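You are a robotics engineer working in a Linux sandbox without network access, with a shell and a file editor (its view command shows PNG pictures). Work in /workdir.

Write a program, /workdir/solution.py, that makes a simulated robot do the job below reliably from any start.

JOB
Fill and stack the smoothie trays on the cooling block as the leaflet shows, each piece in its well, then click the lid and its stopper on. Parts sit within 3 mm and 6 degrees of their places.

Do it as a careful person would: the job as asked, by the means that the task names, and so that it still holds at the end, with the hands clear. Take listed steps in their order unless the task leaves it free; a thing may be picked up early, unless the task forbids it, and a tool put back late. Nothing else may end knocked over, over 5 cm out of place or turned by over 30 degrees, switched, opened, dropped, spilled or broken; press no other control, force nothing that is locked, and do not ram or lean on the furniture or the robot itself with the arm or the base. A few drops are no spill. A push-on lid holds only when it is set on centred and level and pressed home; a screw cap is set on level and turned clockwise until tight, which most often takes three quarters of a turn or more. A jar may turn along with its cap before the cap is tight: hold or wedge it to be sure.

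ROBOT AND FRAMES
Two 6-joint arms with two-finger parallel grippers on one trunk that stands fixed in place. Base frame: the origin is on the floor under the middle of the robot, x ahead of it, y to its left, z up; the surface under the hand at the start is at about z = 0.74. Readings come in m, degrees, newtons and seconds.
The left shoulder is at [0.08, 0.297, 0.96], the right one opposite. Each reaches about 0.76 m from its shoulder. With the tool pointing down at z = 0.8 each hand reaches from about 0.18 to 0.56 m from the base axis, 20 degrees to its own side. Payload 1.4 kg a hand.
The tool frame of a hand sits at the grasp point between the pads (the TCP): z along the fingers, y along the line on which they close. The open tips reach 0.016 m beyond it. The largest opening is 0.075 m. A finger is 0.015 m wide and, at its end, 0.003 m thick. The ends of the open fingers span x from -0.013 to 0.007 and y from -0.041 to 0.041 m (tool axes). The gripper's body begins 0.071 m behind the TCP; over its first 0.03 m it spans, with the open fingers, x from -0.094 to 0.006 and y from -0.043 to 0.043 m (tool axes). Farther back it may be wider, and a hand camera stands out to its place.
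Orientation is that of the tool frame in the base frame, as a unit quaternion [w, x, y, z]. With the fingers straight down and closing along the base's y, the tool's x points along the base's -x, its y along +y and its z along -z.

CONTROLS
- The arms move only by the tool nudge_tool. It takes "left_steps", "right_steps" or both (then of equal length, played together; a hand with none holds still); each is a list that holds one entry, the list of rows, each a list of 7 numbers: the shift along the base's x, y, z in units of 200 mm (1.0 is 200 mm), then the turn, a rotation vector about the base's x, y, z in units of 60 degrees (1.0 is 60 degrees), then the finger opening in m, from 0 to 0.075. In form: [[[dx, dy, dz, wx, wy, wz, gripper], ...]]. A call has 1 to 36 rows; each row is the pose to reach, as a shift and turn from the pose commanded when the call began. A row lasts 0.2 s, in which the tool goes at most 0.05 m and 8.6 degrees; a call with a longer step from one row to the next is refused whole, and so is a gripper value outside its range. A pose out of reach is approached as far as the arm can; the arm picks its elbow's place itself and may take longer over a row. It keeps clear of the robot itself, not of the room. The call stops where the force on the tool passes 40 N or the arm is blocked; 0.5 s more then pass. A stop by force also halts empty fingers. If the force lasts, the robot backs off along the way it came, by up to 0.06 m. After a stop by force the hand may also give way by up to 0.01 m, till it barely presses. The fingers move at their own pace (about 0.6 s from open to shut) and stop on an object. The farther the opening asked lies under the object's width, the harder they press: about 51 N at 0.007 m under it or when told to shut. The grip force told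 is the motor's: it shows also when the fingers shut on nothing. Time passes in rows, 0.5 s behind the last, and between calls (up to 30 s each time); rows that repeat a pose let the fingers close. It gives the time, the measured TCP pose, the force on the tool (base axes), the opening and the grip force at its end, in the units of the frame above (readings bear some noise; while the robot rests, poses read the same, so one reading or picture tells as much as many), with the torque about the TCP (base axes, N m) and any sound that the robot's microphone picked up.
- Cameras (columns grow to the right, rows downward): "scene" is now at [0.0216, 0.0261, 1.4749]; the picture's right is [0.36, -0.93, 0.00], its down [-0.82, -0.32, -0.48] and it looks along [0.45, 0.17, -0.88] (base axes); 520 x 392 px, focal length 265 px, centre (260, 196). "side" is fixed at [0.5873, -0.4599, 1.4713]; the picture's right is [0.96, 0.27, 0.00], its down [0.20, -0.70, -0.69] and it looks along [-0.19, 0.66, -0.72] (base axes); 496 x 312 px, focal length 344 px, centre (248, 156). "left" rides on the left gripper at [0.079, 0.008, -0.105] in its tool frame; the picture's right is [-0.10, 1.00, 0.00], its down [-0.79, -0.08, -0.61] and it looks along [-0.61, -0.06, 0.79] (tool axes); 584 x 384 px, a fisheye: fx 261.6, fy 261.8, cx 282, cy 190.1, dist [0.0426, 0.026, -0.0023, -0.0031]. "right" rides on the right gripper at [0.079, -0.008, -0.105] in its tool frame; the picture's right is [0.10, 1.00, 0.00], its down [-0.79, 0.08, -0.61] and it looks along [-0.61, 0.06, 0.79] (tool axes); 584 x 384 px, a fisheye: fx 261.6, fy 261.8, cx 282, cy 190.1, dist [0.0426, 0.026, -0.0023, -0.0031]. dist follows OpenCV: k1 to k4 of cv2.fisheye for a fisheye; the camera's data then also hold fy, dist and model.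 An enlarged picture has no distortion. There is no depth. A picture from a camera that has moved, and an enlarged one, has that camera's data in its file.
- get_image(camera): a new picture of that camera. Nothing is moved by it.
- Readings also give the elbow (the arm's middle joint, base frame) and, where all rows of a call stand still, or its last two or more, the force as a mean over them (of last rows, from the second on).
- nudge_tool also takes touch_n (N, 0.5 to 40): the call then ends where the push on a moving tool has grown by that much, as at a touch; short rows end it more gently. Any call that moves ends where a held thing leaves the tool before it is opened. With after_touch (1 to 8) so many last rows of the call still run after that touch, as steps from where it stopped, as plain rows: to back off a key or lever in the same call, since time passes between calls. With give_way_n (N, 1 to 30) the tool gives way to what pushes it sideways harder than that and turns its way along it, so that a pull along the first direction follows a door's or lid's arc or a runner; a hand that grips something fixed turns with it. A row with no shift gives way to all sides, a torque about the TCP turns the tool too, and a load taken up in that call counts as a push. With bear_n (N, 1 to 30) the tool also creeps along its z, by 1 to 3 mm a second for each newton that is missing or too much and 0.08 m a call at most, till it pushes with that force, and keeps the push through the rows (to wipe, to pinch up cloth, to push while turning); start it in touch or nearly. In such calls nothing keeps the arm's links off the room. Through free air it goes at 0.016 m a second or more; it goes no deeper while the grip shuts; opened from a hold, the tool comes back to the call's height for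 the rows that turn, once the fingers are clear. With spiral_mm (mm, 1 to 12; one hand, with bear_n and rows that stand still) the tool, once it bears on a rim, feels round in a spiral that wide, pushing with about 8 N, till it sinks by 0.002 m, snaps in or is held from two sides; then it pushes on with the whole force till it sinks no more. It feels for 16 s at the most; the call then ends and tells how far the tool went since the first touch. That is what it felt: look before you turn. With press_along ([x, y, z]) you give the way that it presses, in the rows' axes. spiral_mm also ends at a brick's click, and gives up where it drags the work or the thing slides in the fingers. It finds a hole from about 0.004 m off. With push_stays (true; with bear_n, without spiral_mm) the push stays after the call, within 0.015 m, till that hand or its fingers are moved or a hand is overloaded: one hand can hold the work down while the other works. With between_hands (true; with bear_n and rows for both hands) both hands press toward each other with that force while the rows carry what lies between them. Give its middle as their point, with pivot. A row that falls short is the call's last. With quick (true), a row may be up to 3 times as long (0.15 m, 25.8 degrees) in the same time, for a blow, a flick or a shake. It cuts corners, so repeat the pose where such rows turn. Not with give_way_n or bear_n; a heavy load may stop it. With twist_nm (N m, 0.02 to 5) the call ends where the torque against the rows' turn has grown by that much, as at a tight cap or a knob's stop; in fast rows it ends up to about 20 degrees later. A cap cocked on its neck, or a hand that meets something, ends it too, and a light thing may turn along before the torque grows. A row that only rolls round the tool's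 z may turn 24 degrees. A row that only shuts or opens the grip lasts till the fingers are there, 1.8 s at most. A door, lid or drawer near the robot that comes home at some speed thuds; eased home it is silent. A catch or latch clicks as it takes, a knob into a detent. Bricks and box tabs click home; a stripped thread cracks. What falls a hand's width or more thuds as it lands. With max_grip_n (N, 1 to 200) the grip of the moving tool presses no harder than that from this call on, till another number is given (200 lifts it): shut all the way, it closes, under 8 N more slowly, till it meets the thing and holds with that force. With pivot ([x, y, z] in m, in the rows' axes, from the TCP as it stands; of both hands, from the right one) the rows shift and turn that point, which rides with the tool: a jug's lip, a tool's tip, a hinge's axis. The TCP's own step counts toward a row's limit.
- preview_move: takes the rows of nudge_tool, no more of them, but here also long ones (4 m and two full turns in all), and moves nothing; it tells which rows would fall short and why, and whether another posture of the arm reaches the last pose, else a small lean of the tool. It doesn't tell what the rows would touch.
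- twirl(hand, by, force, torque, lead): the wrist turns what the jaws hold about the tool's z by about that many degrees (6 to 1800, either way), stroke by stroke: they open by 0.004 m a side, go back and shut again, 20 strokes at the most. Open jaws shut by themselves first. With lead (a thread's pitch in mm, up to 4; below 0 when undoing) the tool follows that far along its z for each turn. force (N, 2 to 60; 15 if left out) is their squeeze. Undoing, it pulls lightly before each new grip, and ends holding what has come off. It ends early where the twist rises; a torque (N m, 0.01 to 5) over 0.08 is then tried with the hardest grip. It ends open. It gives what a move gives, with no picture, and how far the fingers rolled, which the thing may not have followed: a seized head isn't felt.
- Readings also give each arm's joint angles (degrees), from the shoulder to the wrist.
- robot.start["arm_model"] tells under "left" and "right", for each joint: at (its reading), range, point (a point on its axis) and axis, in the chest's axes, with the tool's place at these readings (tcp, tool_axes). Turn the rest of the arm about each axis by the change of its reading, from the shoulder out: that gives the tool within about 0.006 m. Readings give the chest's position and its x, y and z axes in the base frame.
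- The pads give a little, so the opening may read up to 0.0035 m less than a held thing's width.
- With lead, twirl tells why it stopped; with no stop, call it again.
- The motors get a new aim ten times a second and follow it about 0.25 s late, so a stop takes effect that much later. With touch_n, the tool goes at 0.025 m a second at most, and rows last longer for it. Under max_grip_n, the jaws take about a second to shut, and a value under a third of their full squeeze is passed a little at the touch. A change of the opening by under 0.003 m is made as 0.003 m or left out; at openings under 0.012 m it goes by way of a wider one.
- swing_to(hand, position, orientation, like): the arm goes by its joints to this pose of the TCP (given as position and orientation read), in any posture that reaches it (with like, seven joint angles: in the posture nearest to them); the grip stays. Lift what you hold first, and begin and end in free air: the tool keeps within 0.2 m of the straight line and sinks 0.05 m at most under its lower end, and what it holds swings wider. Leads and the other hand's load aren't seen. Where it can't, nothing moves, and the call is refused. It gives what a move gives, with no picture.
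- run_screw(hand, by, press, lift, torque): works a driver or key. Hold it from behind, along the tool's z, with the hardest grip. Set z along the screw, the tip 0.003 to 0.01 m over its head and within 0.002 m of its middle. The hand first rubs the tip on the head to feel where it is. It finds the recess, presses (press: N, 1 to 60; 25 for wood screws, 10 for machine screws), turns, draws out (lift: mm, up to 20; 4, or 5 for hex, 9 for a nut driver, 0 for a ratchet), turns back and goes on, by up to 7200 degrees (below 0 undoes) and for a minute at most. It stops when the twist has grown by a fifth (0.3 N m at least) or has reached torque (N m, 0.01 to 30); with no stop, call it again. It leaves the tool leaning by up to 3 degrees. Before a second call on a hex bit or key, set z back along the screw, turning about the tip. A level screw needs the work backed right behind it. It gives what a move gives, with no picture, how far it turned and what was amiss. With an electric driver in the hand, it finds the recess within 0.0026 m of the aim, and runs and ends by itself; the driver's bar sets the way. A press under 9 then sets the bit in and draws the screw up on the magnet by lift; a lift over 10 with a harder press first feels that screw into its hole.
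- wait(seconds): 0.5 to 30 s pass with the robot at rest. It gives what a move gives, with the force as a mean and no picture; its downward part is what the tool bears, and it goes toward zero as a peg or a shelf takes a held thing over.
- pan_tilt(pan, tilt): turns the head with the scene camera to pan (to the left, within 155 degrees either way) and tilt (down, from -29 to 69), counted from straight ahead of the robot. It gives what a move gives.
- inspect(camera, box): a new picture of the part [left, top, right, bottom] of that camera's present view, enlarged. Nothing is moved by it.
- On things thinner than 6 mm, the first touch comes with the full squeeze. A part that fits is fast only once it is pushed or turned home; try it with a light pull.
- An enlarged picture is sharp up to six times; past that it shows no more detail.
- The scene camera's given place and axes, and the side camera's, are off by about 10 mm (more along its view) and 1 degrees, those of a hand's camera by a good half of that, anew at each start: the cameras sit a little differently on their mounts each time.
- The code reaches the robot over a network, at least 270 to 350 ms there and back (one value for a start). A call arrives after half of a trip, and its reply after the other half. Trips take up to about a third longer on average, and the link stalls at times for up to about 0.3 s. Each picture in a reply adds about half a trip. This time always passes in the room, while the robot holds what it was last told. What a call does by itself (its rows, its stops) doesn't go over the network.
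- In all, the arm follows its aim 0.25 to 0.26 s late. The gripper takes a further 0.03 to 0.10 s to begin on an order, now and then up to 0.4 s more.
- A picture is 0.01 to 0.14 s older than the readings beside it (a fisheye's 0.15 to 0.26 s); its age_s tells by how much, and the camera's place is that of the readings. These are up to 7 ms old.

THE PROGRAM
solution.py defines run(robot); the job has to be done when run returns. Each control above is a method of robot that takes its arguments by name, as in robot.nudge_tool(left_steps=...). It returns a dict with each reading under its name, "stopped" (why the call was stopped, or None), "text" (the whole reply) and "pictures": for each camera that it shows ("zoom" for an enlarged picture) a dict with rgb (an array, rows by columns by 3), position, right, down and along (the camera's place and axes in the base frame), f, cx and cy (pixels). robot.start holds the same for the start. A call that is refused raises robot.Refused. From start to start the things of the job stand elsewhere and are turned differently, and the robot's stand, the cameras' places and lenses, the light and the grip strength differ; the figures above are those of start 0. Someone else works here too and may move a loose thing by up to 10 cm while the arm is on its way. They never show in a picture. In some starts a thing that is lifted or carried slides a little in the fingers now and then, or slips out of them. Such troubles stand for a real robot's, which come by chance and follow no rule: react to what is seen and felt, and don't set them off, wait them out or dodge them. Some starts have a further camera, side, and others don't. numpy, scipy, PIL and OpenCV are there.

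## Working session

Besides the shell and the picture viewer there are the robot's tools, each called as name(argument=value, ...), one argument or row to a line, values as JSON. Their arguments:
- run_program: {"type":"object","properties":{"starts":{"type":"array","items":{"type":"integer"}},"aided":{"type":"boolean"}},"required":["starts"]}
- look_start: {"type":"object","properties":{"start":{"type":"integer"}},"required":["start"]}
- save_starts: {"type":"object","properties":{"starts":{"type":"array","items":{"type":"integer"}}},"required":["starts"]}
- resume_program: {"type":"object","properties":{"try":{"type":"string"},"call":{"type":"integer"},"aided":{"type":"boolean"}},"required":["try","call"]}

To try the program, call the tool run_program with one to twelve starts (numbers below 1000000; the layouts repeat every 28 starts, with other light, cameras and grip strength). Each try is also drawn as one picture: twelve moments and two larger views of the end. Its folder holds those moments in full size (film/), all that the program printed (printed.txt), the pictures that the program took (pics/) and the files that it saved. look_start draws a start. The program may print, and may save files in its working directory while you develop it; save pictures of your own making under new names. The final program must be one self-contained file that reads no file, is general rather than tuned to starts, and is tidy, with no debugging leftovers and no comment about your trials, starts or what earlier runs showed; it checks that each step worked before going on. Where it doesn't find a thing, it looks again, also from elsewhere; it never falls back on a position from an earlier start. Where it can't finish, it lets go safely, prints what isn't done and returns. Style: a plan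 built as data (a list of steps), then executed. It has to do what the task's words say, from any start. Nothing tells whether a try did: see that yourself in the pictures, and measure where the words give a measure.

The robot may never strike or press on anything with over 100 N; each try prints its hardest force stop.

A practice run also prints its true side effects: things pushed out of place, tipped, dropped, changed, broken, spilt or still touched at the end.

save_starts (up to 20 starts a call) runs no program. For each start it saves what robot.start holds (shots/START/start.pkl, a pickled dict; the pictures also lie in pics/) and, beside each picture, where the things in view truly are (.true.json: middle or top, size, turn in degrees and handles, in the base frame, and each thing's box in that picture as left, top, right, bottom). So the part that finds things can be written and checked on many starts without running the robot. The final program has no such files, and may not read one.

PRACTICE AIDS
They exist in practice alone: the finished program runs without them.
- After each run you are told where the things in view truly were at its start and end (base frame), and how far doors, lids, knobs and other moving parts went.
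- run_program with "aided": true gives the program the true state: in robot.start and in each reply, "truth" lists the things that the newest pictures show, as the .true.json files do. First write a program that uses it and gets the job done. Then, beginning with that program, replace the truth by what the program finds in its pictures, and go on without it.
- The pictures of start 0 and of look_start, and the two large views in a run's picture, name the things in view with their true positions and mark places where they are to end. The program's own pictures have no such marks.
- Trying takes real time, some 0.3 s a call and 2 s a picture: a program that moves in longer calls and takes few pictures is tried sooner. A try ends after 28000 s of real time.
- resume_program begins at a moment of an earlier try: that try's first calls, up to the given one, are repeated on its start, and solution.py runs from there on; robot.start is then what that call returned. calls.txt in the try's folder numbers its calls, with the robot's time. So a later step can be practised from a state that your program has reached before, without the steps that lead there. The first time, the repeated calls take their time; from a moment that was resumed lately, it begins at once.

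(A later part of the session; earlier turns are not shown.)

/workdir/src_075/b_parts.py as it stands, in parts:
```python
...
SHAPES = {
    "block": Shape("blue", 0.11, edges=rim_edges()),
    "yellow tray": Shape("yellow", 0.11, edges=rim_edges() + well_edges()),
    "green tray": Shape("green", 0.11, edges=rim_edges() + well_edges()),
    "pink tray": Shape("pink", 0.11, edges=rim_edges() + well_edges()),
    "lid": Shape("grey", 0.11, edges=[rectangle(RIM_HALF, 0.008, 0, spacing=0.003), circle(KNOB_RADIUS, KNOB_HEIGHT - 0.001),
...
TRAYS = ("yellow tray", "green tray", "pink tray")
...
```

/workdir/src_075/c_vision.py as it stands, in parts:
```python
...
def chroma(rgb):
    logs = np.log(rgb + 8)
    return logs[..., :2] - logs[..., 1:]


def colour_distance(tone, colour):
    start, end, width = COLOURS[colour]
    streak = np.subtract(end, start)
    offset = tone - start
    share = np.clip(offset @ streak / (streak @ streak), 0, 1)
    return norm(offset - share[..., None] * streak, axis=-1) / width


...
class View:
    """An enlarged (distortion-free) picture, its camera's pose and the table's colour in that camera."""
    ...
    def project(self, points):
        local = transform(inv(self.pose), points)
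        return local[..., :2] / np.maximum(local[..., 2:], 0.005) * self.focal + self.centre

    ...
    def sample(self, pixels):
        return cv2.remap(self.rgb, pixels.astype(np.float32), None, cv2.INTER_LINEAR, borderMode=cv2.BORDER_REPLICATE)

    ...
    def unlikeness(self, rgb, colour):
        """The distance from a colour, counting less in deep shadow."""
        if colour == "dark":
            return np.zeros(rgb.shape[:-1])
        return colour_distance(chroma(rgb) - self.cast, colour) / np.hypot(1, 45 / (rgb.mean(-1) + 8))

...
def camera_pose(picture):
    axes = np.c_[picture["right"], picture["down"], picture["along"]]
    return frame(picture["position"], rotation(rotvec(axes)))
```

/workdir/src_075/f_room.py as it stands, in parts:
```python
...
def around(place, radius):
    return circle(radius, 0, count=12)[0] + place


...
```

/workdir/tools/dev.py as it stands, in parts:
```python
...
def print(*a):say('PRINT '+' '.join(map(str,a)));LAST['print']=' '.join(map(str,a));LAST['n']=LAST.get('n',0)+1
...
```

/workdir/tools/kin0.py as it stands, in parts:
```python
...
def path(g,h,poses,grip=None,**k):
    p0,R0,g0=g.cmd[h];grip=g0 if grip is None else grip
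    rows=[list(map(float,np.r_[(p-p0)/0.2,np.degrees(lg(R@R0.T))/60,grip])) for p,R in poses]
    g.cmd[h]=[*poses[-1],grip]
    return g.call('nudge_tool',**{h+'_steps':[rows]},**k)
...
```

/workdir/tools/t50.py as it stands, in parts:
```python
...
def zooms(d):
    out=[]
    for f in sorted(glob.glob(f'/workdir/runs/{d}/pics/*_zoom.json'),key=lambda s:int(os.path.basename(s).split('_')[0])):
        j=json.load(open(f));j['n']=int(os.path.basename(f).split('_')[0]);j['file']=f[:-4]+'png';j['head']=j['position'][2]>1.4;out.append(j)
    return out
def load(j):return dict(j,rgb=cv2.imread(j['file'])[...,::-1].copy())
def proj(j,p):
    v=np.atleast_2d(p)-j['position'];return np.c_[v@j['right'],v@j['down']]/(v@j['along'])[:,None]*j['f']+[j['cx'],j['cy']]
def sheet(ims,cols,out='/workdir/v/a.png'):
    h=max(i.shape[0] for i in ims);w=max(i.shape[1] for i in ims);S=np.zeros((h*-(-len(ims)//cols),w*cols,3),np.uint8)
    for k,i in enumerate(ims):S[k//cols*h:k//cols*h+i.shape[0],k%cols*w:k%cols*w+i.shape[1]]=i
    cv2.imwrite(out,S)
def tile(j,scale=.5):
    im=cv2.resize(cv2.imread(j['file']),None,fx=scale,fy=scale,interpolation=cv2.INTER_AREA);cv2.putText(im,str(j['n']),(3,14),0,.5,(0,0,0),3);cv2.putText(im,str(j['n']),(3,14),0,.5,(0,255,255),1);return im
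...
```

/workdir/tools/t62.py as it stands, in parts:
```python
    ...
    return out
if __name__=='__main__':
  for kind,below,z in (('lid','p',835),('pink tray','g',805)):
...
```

View /workdir/v/a.png

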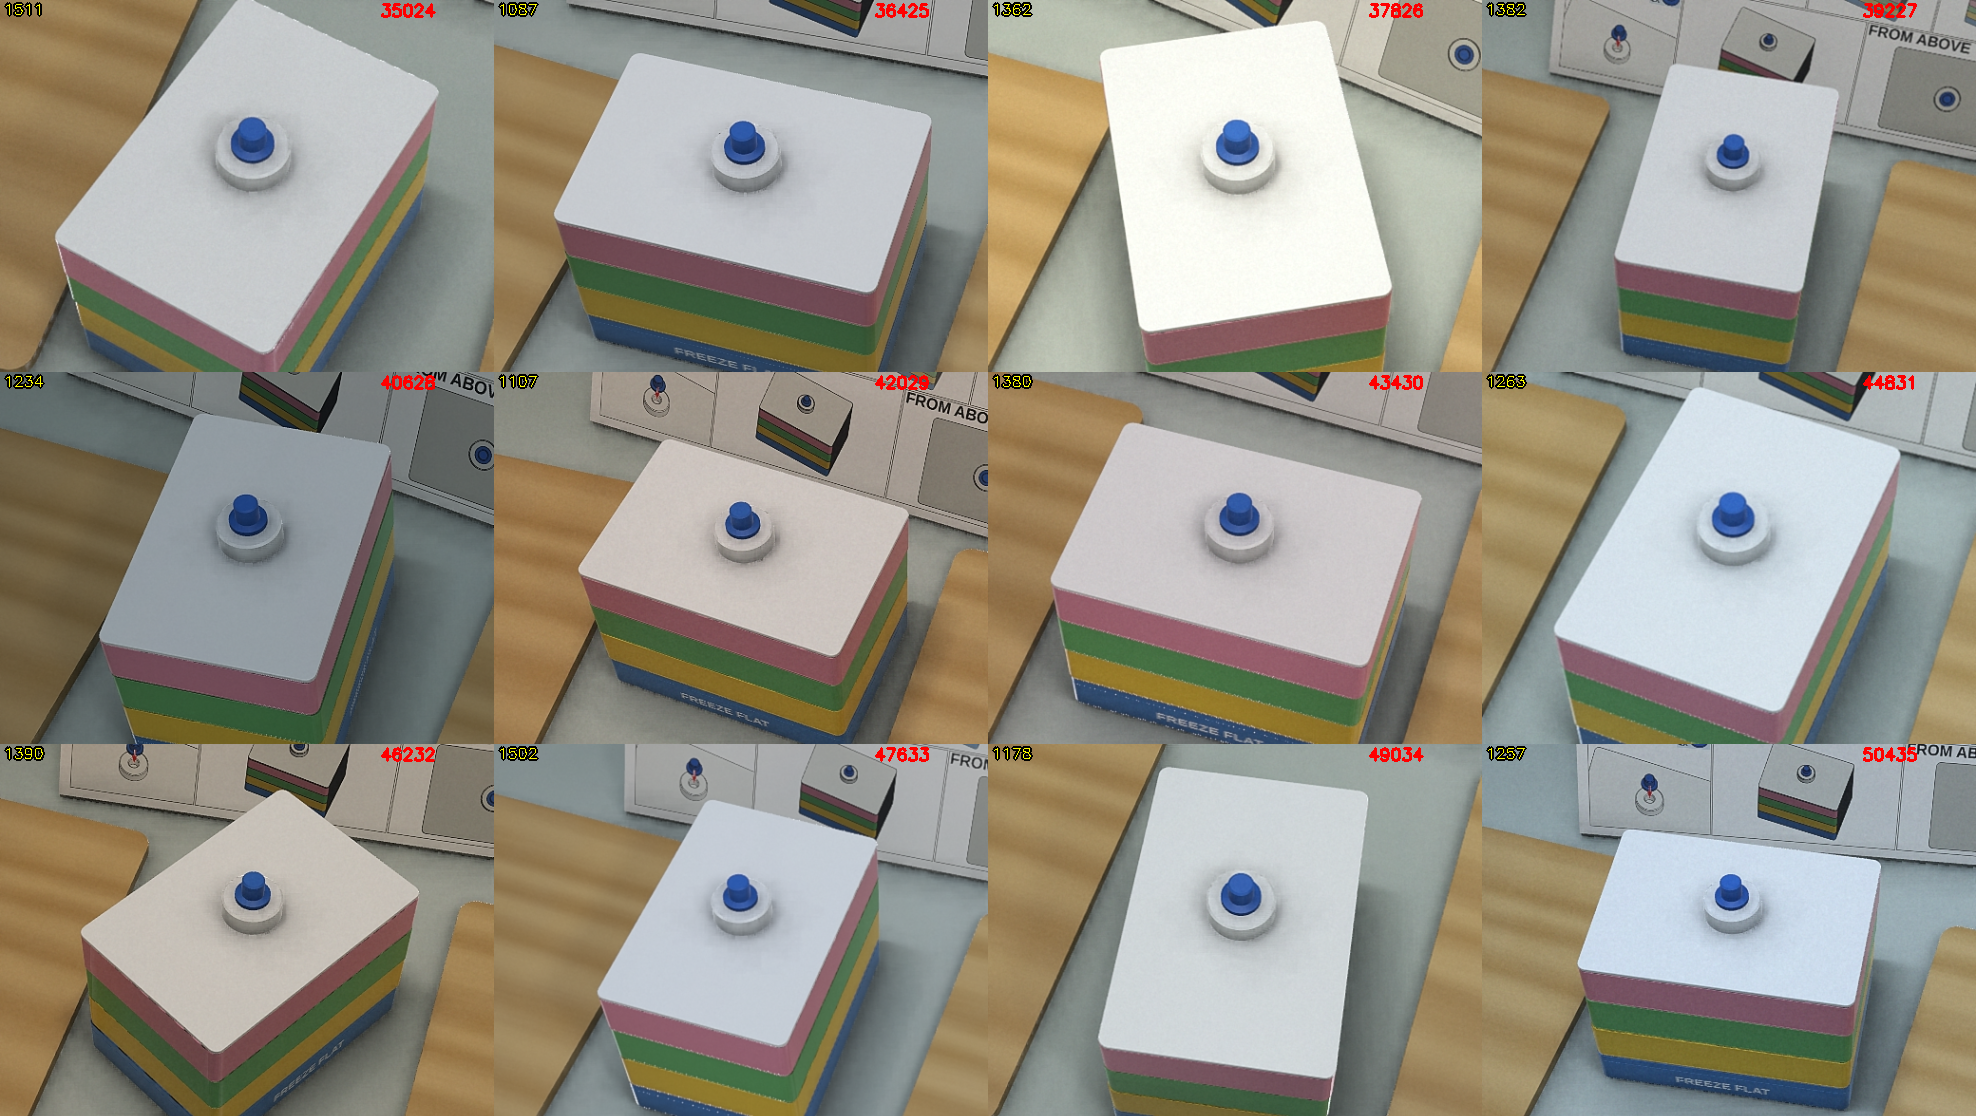

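```bash
cd /workdir; cat > tools/t71.py <<'E'
from t50 import *
def last_views(d,place):
    """last head view of each tray at the stack-view zoom, before it was covered"""
    out={}
    for j in zooms(d):
        if not j['head']:continue
        for i,k in enumerate(TRAYS):
            p=np.array([*place,.77+.031*(i+1)-.01]);pts=proj(j,around(p,.115));fill=(np.ptp(pts,axis=0)/[520,392]).max();mid=(pts.min(0)+pts.max(0))/2
            if .96<fill<1.04 and norm(mid-[260,196])<22:
                v=View(load(j),camera_pose(j),np.array([-.055,.04]))
                s=v.sample(v.project(around(p-[0,0,.018],.032))[None]);u=[np.median(v.unlikeness(s,SHAPES[q].colour)) for q in TRAYS]
                if np.argmin(u)==i and u[i]<2.5:out[k]=j
    return out
E
tools/r <<'E'
from t71 import *
P={35024:(.391,.153),36425:(.463,.236),37826:(.443,.186),39227:(.52,.118),40628:(.481,.289),42029:(.485,.276),43430:(.48,.178),44831:(.448,.177),46232:(.511,.14),47633:(.509,.288),49034:(.339,.123),50435:(.532,.238)}
ims=[]
for s,p in P.items():
    o=last_views(f'075_start{s}',p);print(s,{k:j['n'] for k,j in o.items()})
    for k in TRAYS:
        im=tile(o[k],.62) if k in o else np.zeros((243,322,3),np.uint8);cv2.putText(im,str(s),(250,16),0,.55,(0,0,255),2);ims.append(im)
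sheet(ims,6)
E
```

```text
35024 {}
36425 {}
37826 {'pink tray': 1243}
39227 {}
40628 {}
42029 {}
43430 {}
44831 {}
46232 {}
47633 {}
49034 {}
50435 {}
```

View /workdir/v/a.png

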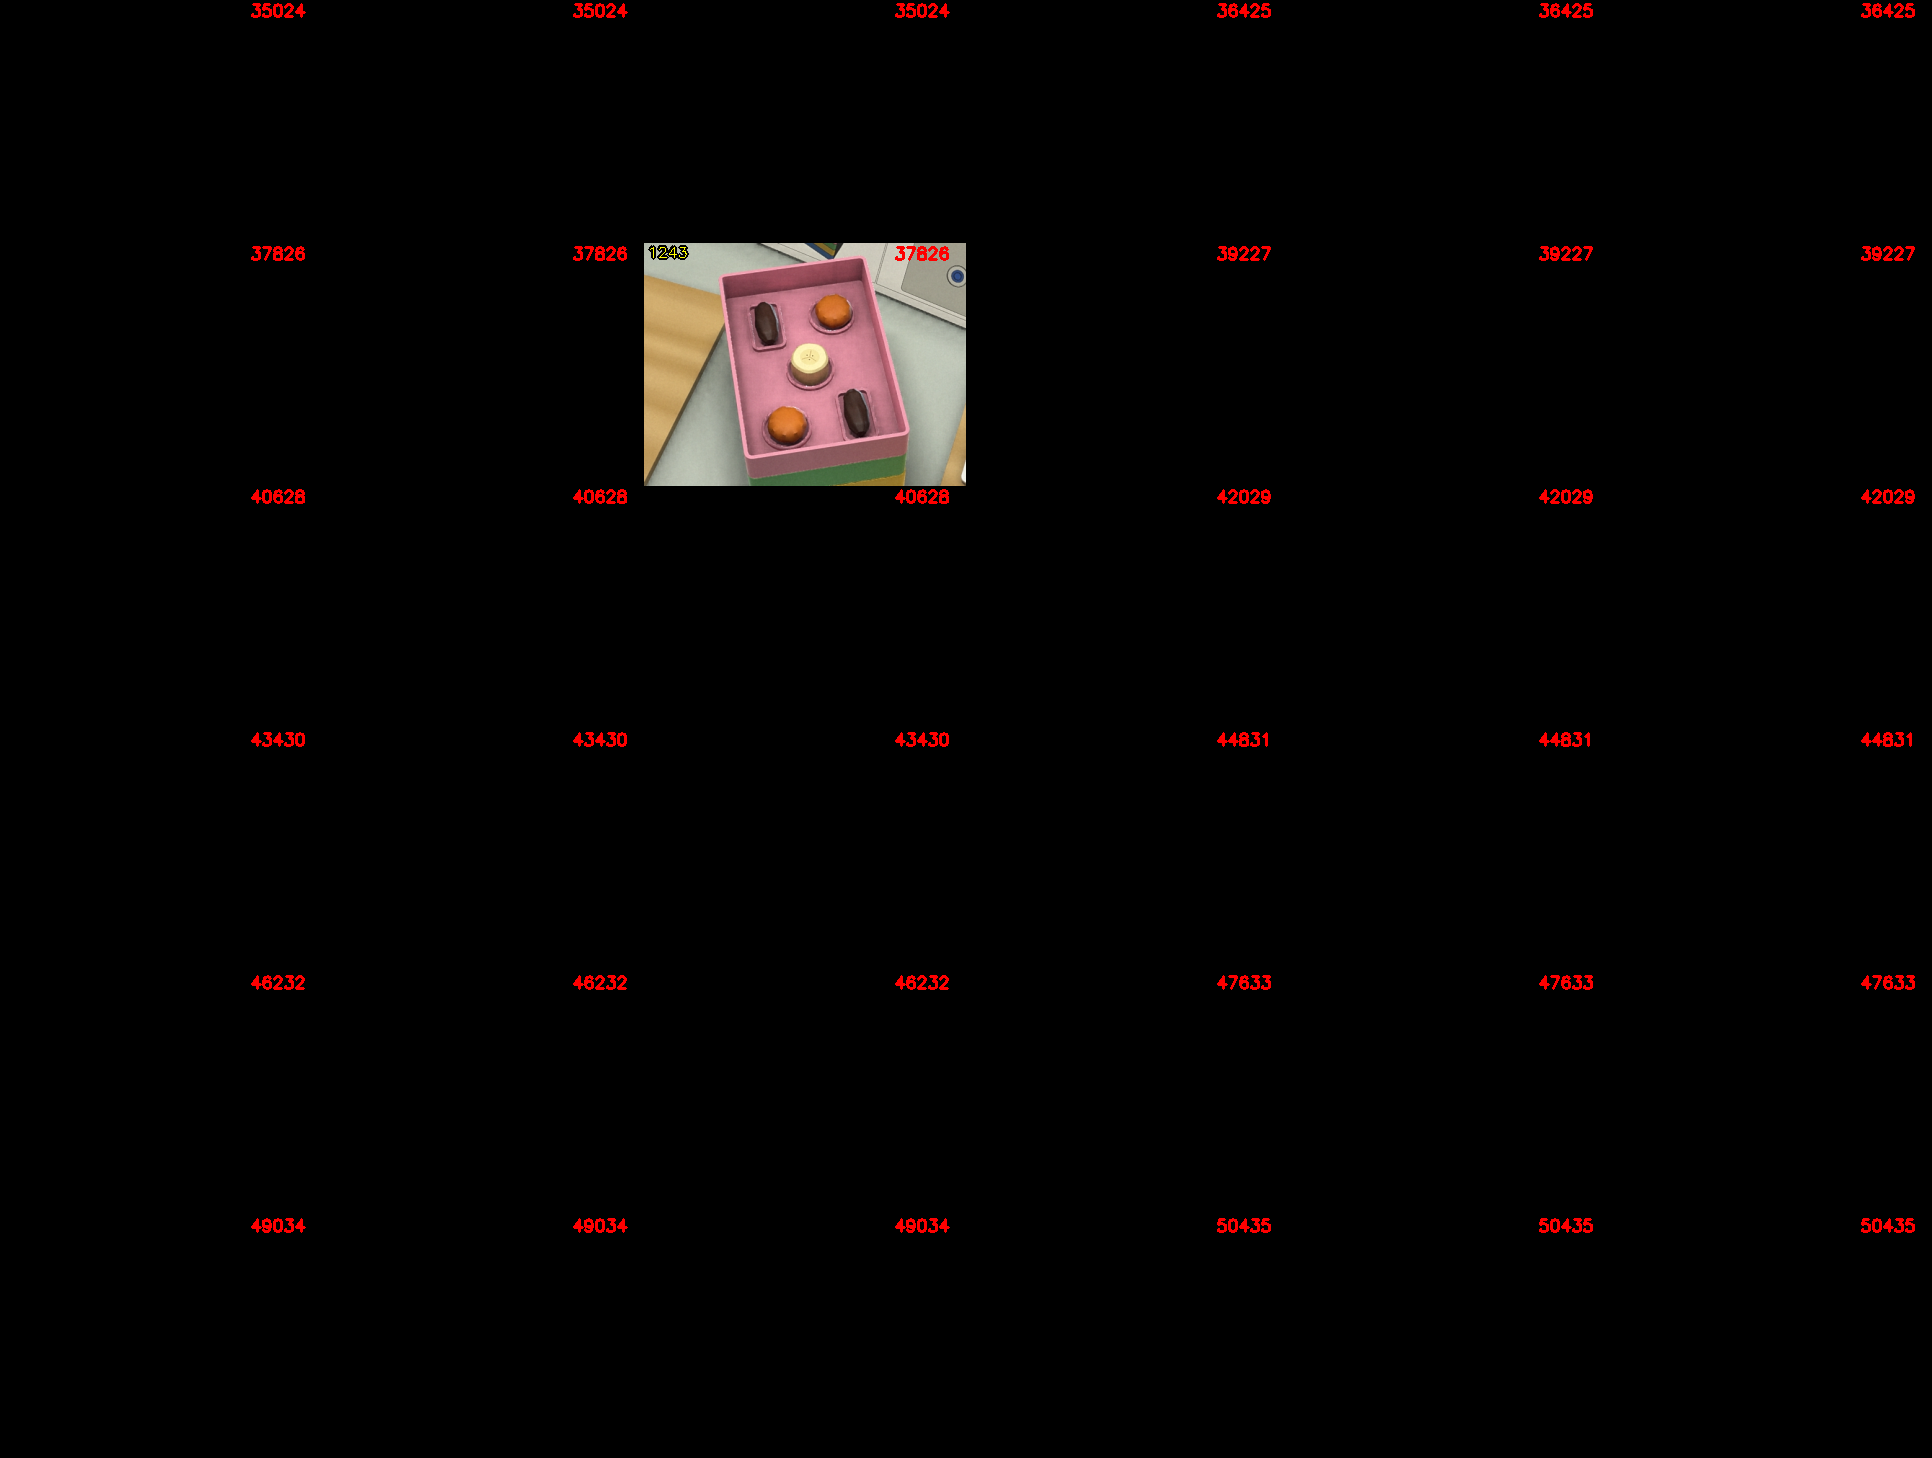

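```bash
cd /workdir; sed -i 's/norm(mid-\[260,196\])<22/norm(mid-[260,196])<70/; s/.96<fill<1.04/.94<fill<1.05/' tools/t71.py; tools/r <<'E'
from t71 import *
P={35024:(.391,.153),36425:(.463,.236),37826:(.443,.186),39227:(.52,.118),40628:(.481,.289),42029:(.485,.276),43430:(.48,.178),44831:(.448,.177),46232:(.511,.14),47633:(.509,.288),49034:(.339,.123),50435:(.532,.238)}
ims=[]
for s,p in P.items():
    o=last_views(f'075_start{s}',p);Zs=zooms(f'075_start{s}');print(s,{k:j['n'] for k,j in o.items()},len(Zs),Zs[0]['n'],Zs[len(Zs)//2]['n'],Zs[-1]['n'])
    for k in TRAYS:
        im=tile(o[k],.62) if k in o else np.zeros((243,322,3),np.uint8);cv2.putText(im,str(s),(250,16),0,.55,(0,0,255),2);ims.append(im)
sheet(ims,6)
E
```

```text
35024 {'yellow tray': 453, 'green tray': 876, 'pink tray': 1260} 569 11 689 1511
36425 {} 411 11 526 1087
37826 {'green tray': 837, 'pink tray': 1243} 521 11 634 1362
39227 {} 517 11 656 1382
40628 {} 487 11 631 1234
42029 {} 429 11 528 1107
43430 {} 520 11 676 1380
44831 {'green tray': 808, 'pink tray': 1144} 481 11 587 1263
46232 {} 520 11 707 1390
47633 {} 574 11 707 1502
49034 {'pink tray': 1010} 448 11 577 1178
50435 {} 451 11 630 1257
```

```bash
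cd /workdir; cat > tools/t71.py <<'E'
from t50 import *
def last_views(d):
    """last head view of each tray at the zoom used for the stack view"""
    Zs=[j for j in zooms(d) if j['head']];end=Zs[-1];mid=lambda j:np.array([260-j['cx'],196-j['cy']])/j['f'];G={k:[] for k in TRAYS}
    for j in Zs:
        if .8<j['f']/end['f']<1.02 and norm(mid(j)-mid(end))<.09 and np.allclose(j['along'],end['along'],atol=.01):
            rgb=load(j)['rgb'][130:290:4,190:330:4].astype(np.float32);t=chroma(rgb)-np.array([-.055,.04])
            share=[(colour_distance(t,SHAPES[q].colour)<2).mean() for q in TRAYS]
            if max(share)>.35:G[TRAYS[np.argmax(share)]].append(j)
    out={}
    for k,v in G.items():
        if v:f=np.median(sorted(j['f'] for j in v)[-5:]);out[k]=[j for j in v if j['f']>.975*f][-1]
    return out
if __name__=='__main__':
    ims=[]
    for d in sorted(glob.glob(f'/workdir/runs/{sys.argv[1]}_*')):
        d=os.path.basename(d);o=last_views(d);print(d,{k:j['n'] for k,j in o.items()})
        for k in TRAYS:
            im=tile(o[k],.62) if k in o else np.zeros((243,322,3),np.uint8);cv2.putText(im,d[9:],(250,16),0,.55,(0,0,255),2);ims.append(im)
    sheet(ims,6)
E
tools/r tools/t71.py 075
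```

```text
075_start35024 {'yellow tray': 448, 'green tray': 599, 'pink tray': 1260}
075_start36425 {'yellow tray': 365, 'green tray': 627, 'pink tray': 955}
075_start37826 {'yellow tray': 379, 'green tray': 837, 'pink tray': 1243}
075_start39227 {'yellow tray': 407, 'green tray': 835, 'pink tray': 1260}
075_start40628 {'yellow tray': 510, 'green tray': 798, 'pink tray': 1104}
075_start42029 {'yellow tray': 377, 'green tray': 703, 'pink tray': 985}
075_start43430 {'yellow tray': 398, 'green tray': 836, 'pink tray': 1246}
075_start44831 {'yellow tray': 395, 'green tray': 808, 'pink tray': 1144}
075_start46232 {'yellow tray': 418, 'green tray': 768, 'pink tray': 1278}
075_start47633 {'yellow tray': 375, 'green tray': 779, 'pink tray': 1372}
075_start49034 {'yellow tray': 345, 'green tray': 635, 'pink tray': 1048}
075_start50435 {'yellow tray': 372, 'green tray': 807, 'pink tray': 1119}
```

View /workdir/v/a.png

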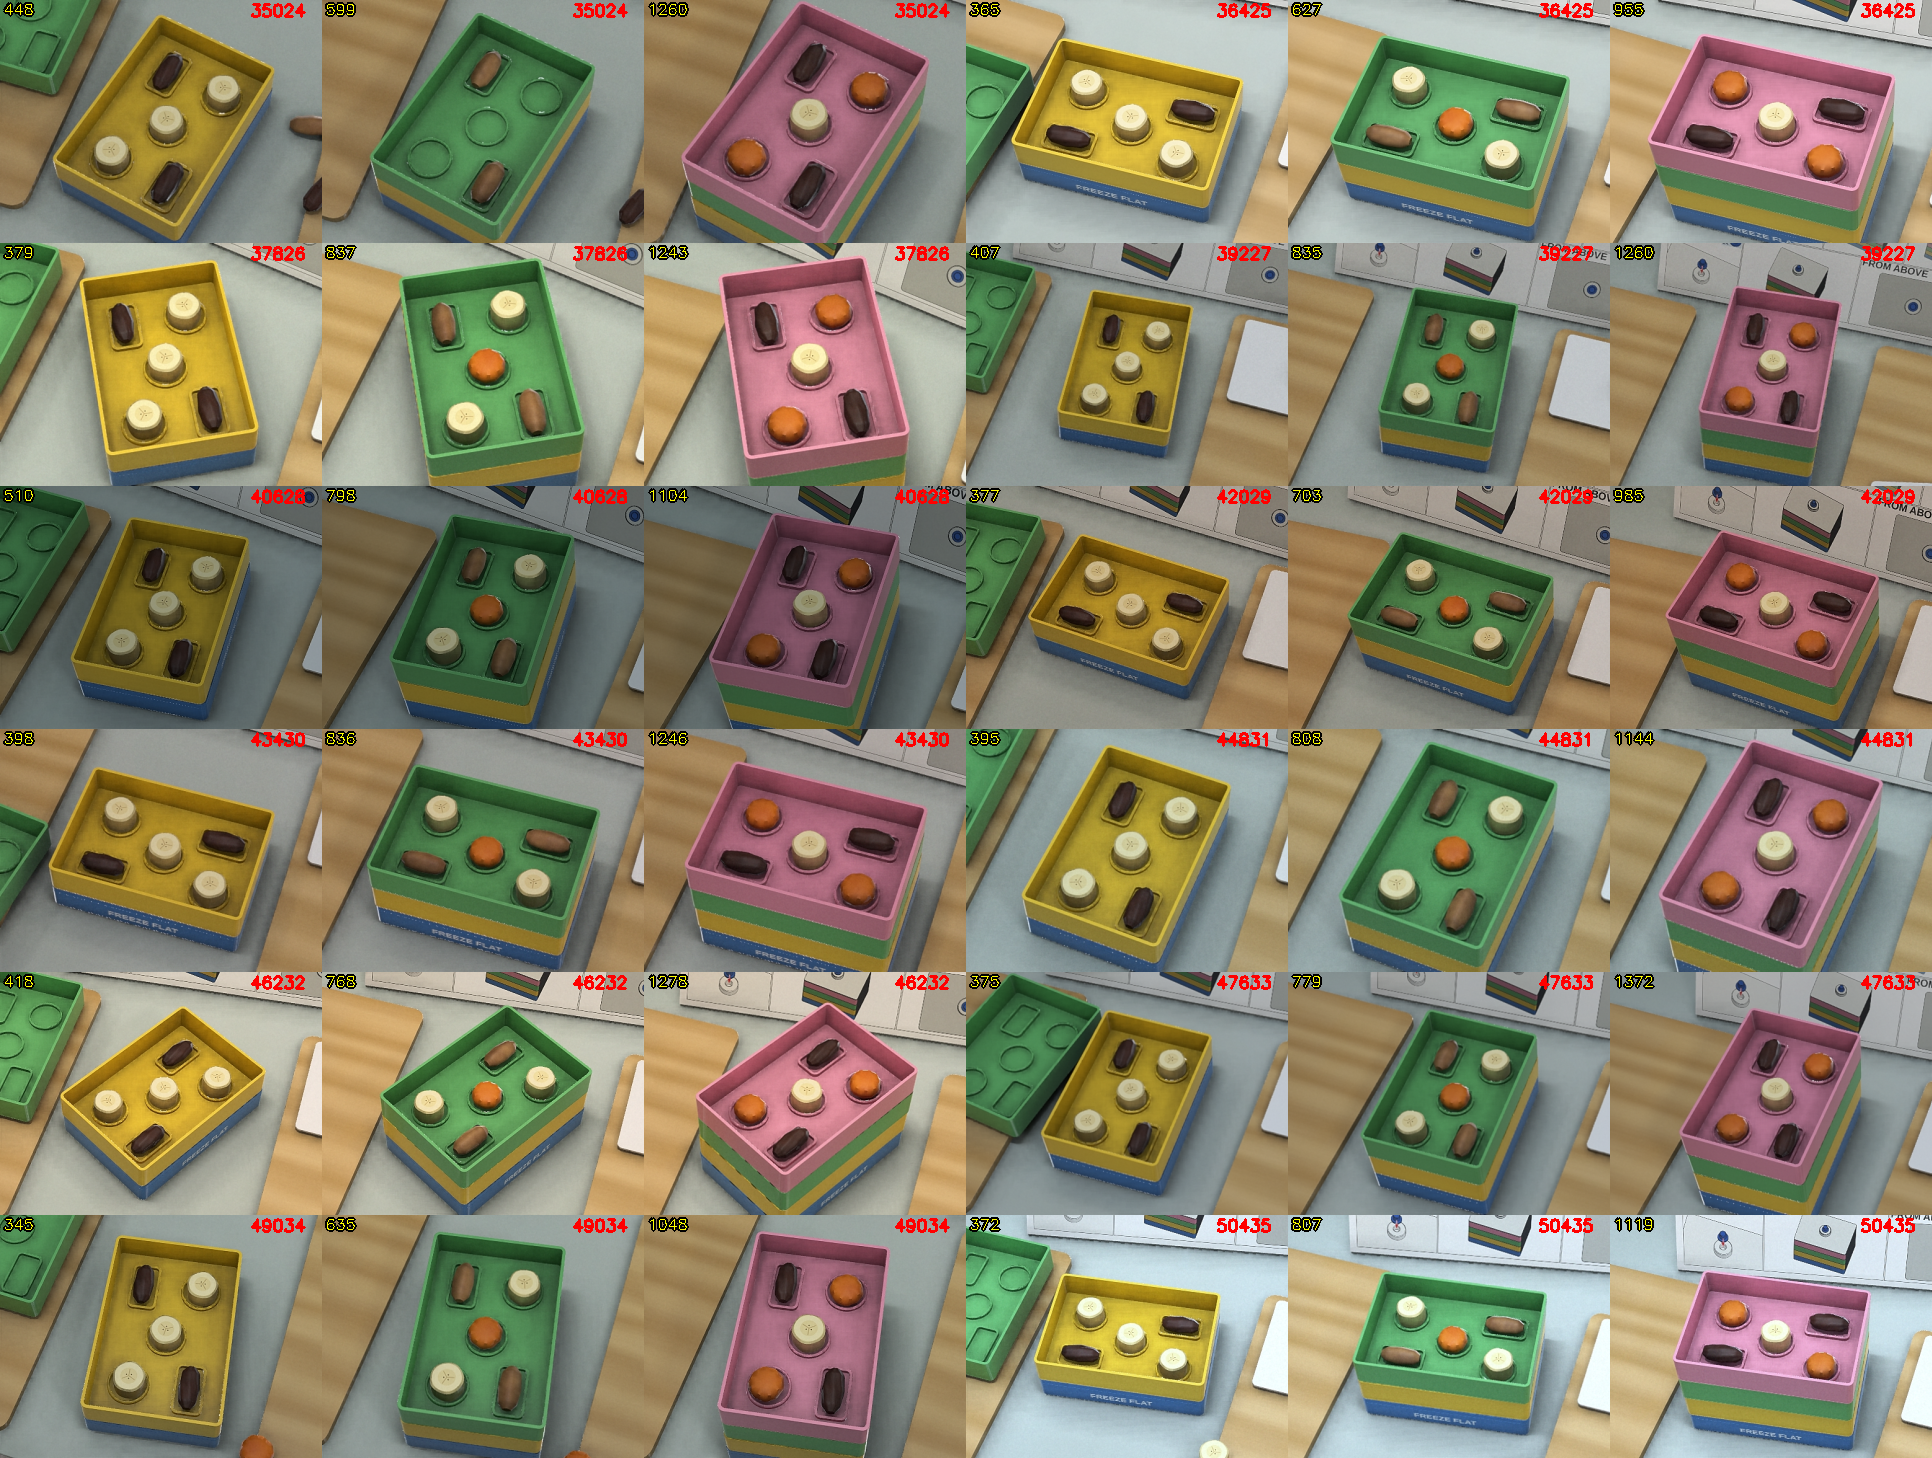

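```bash
cd /workdir; tools/r <<'E'
from t50 import *
Zs={j['n']:j for j in zooms('075_start35024')}
sheet([tile(Zs[876],1)],1)
E
head -5 runs/075_start35024/calls.txt | cut -c1-250; grep -il "thud" runs/075_*/calls.txt; grep -h -i "thud\|stopped" runs/075_*/calls.txt | cut -c1-200 | head -20
```

```text
1 1.3 s pan_tilt
2 1.7 s get_image
3 3.6 s nudge_tool
4 4.7 s swing_to
5 6.3 s nudge_tool
```

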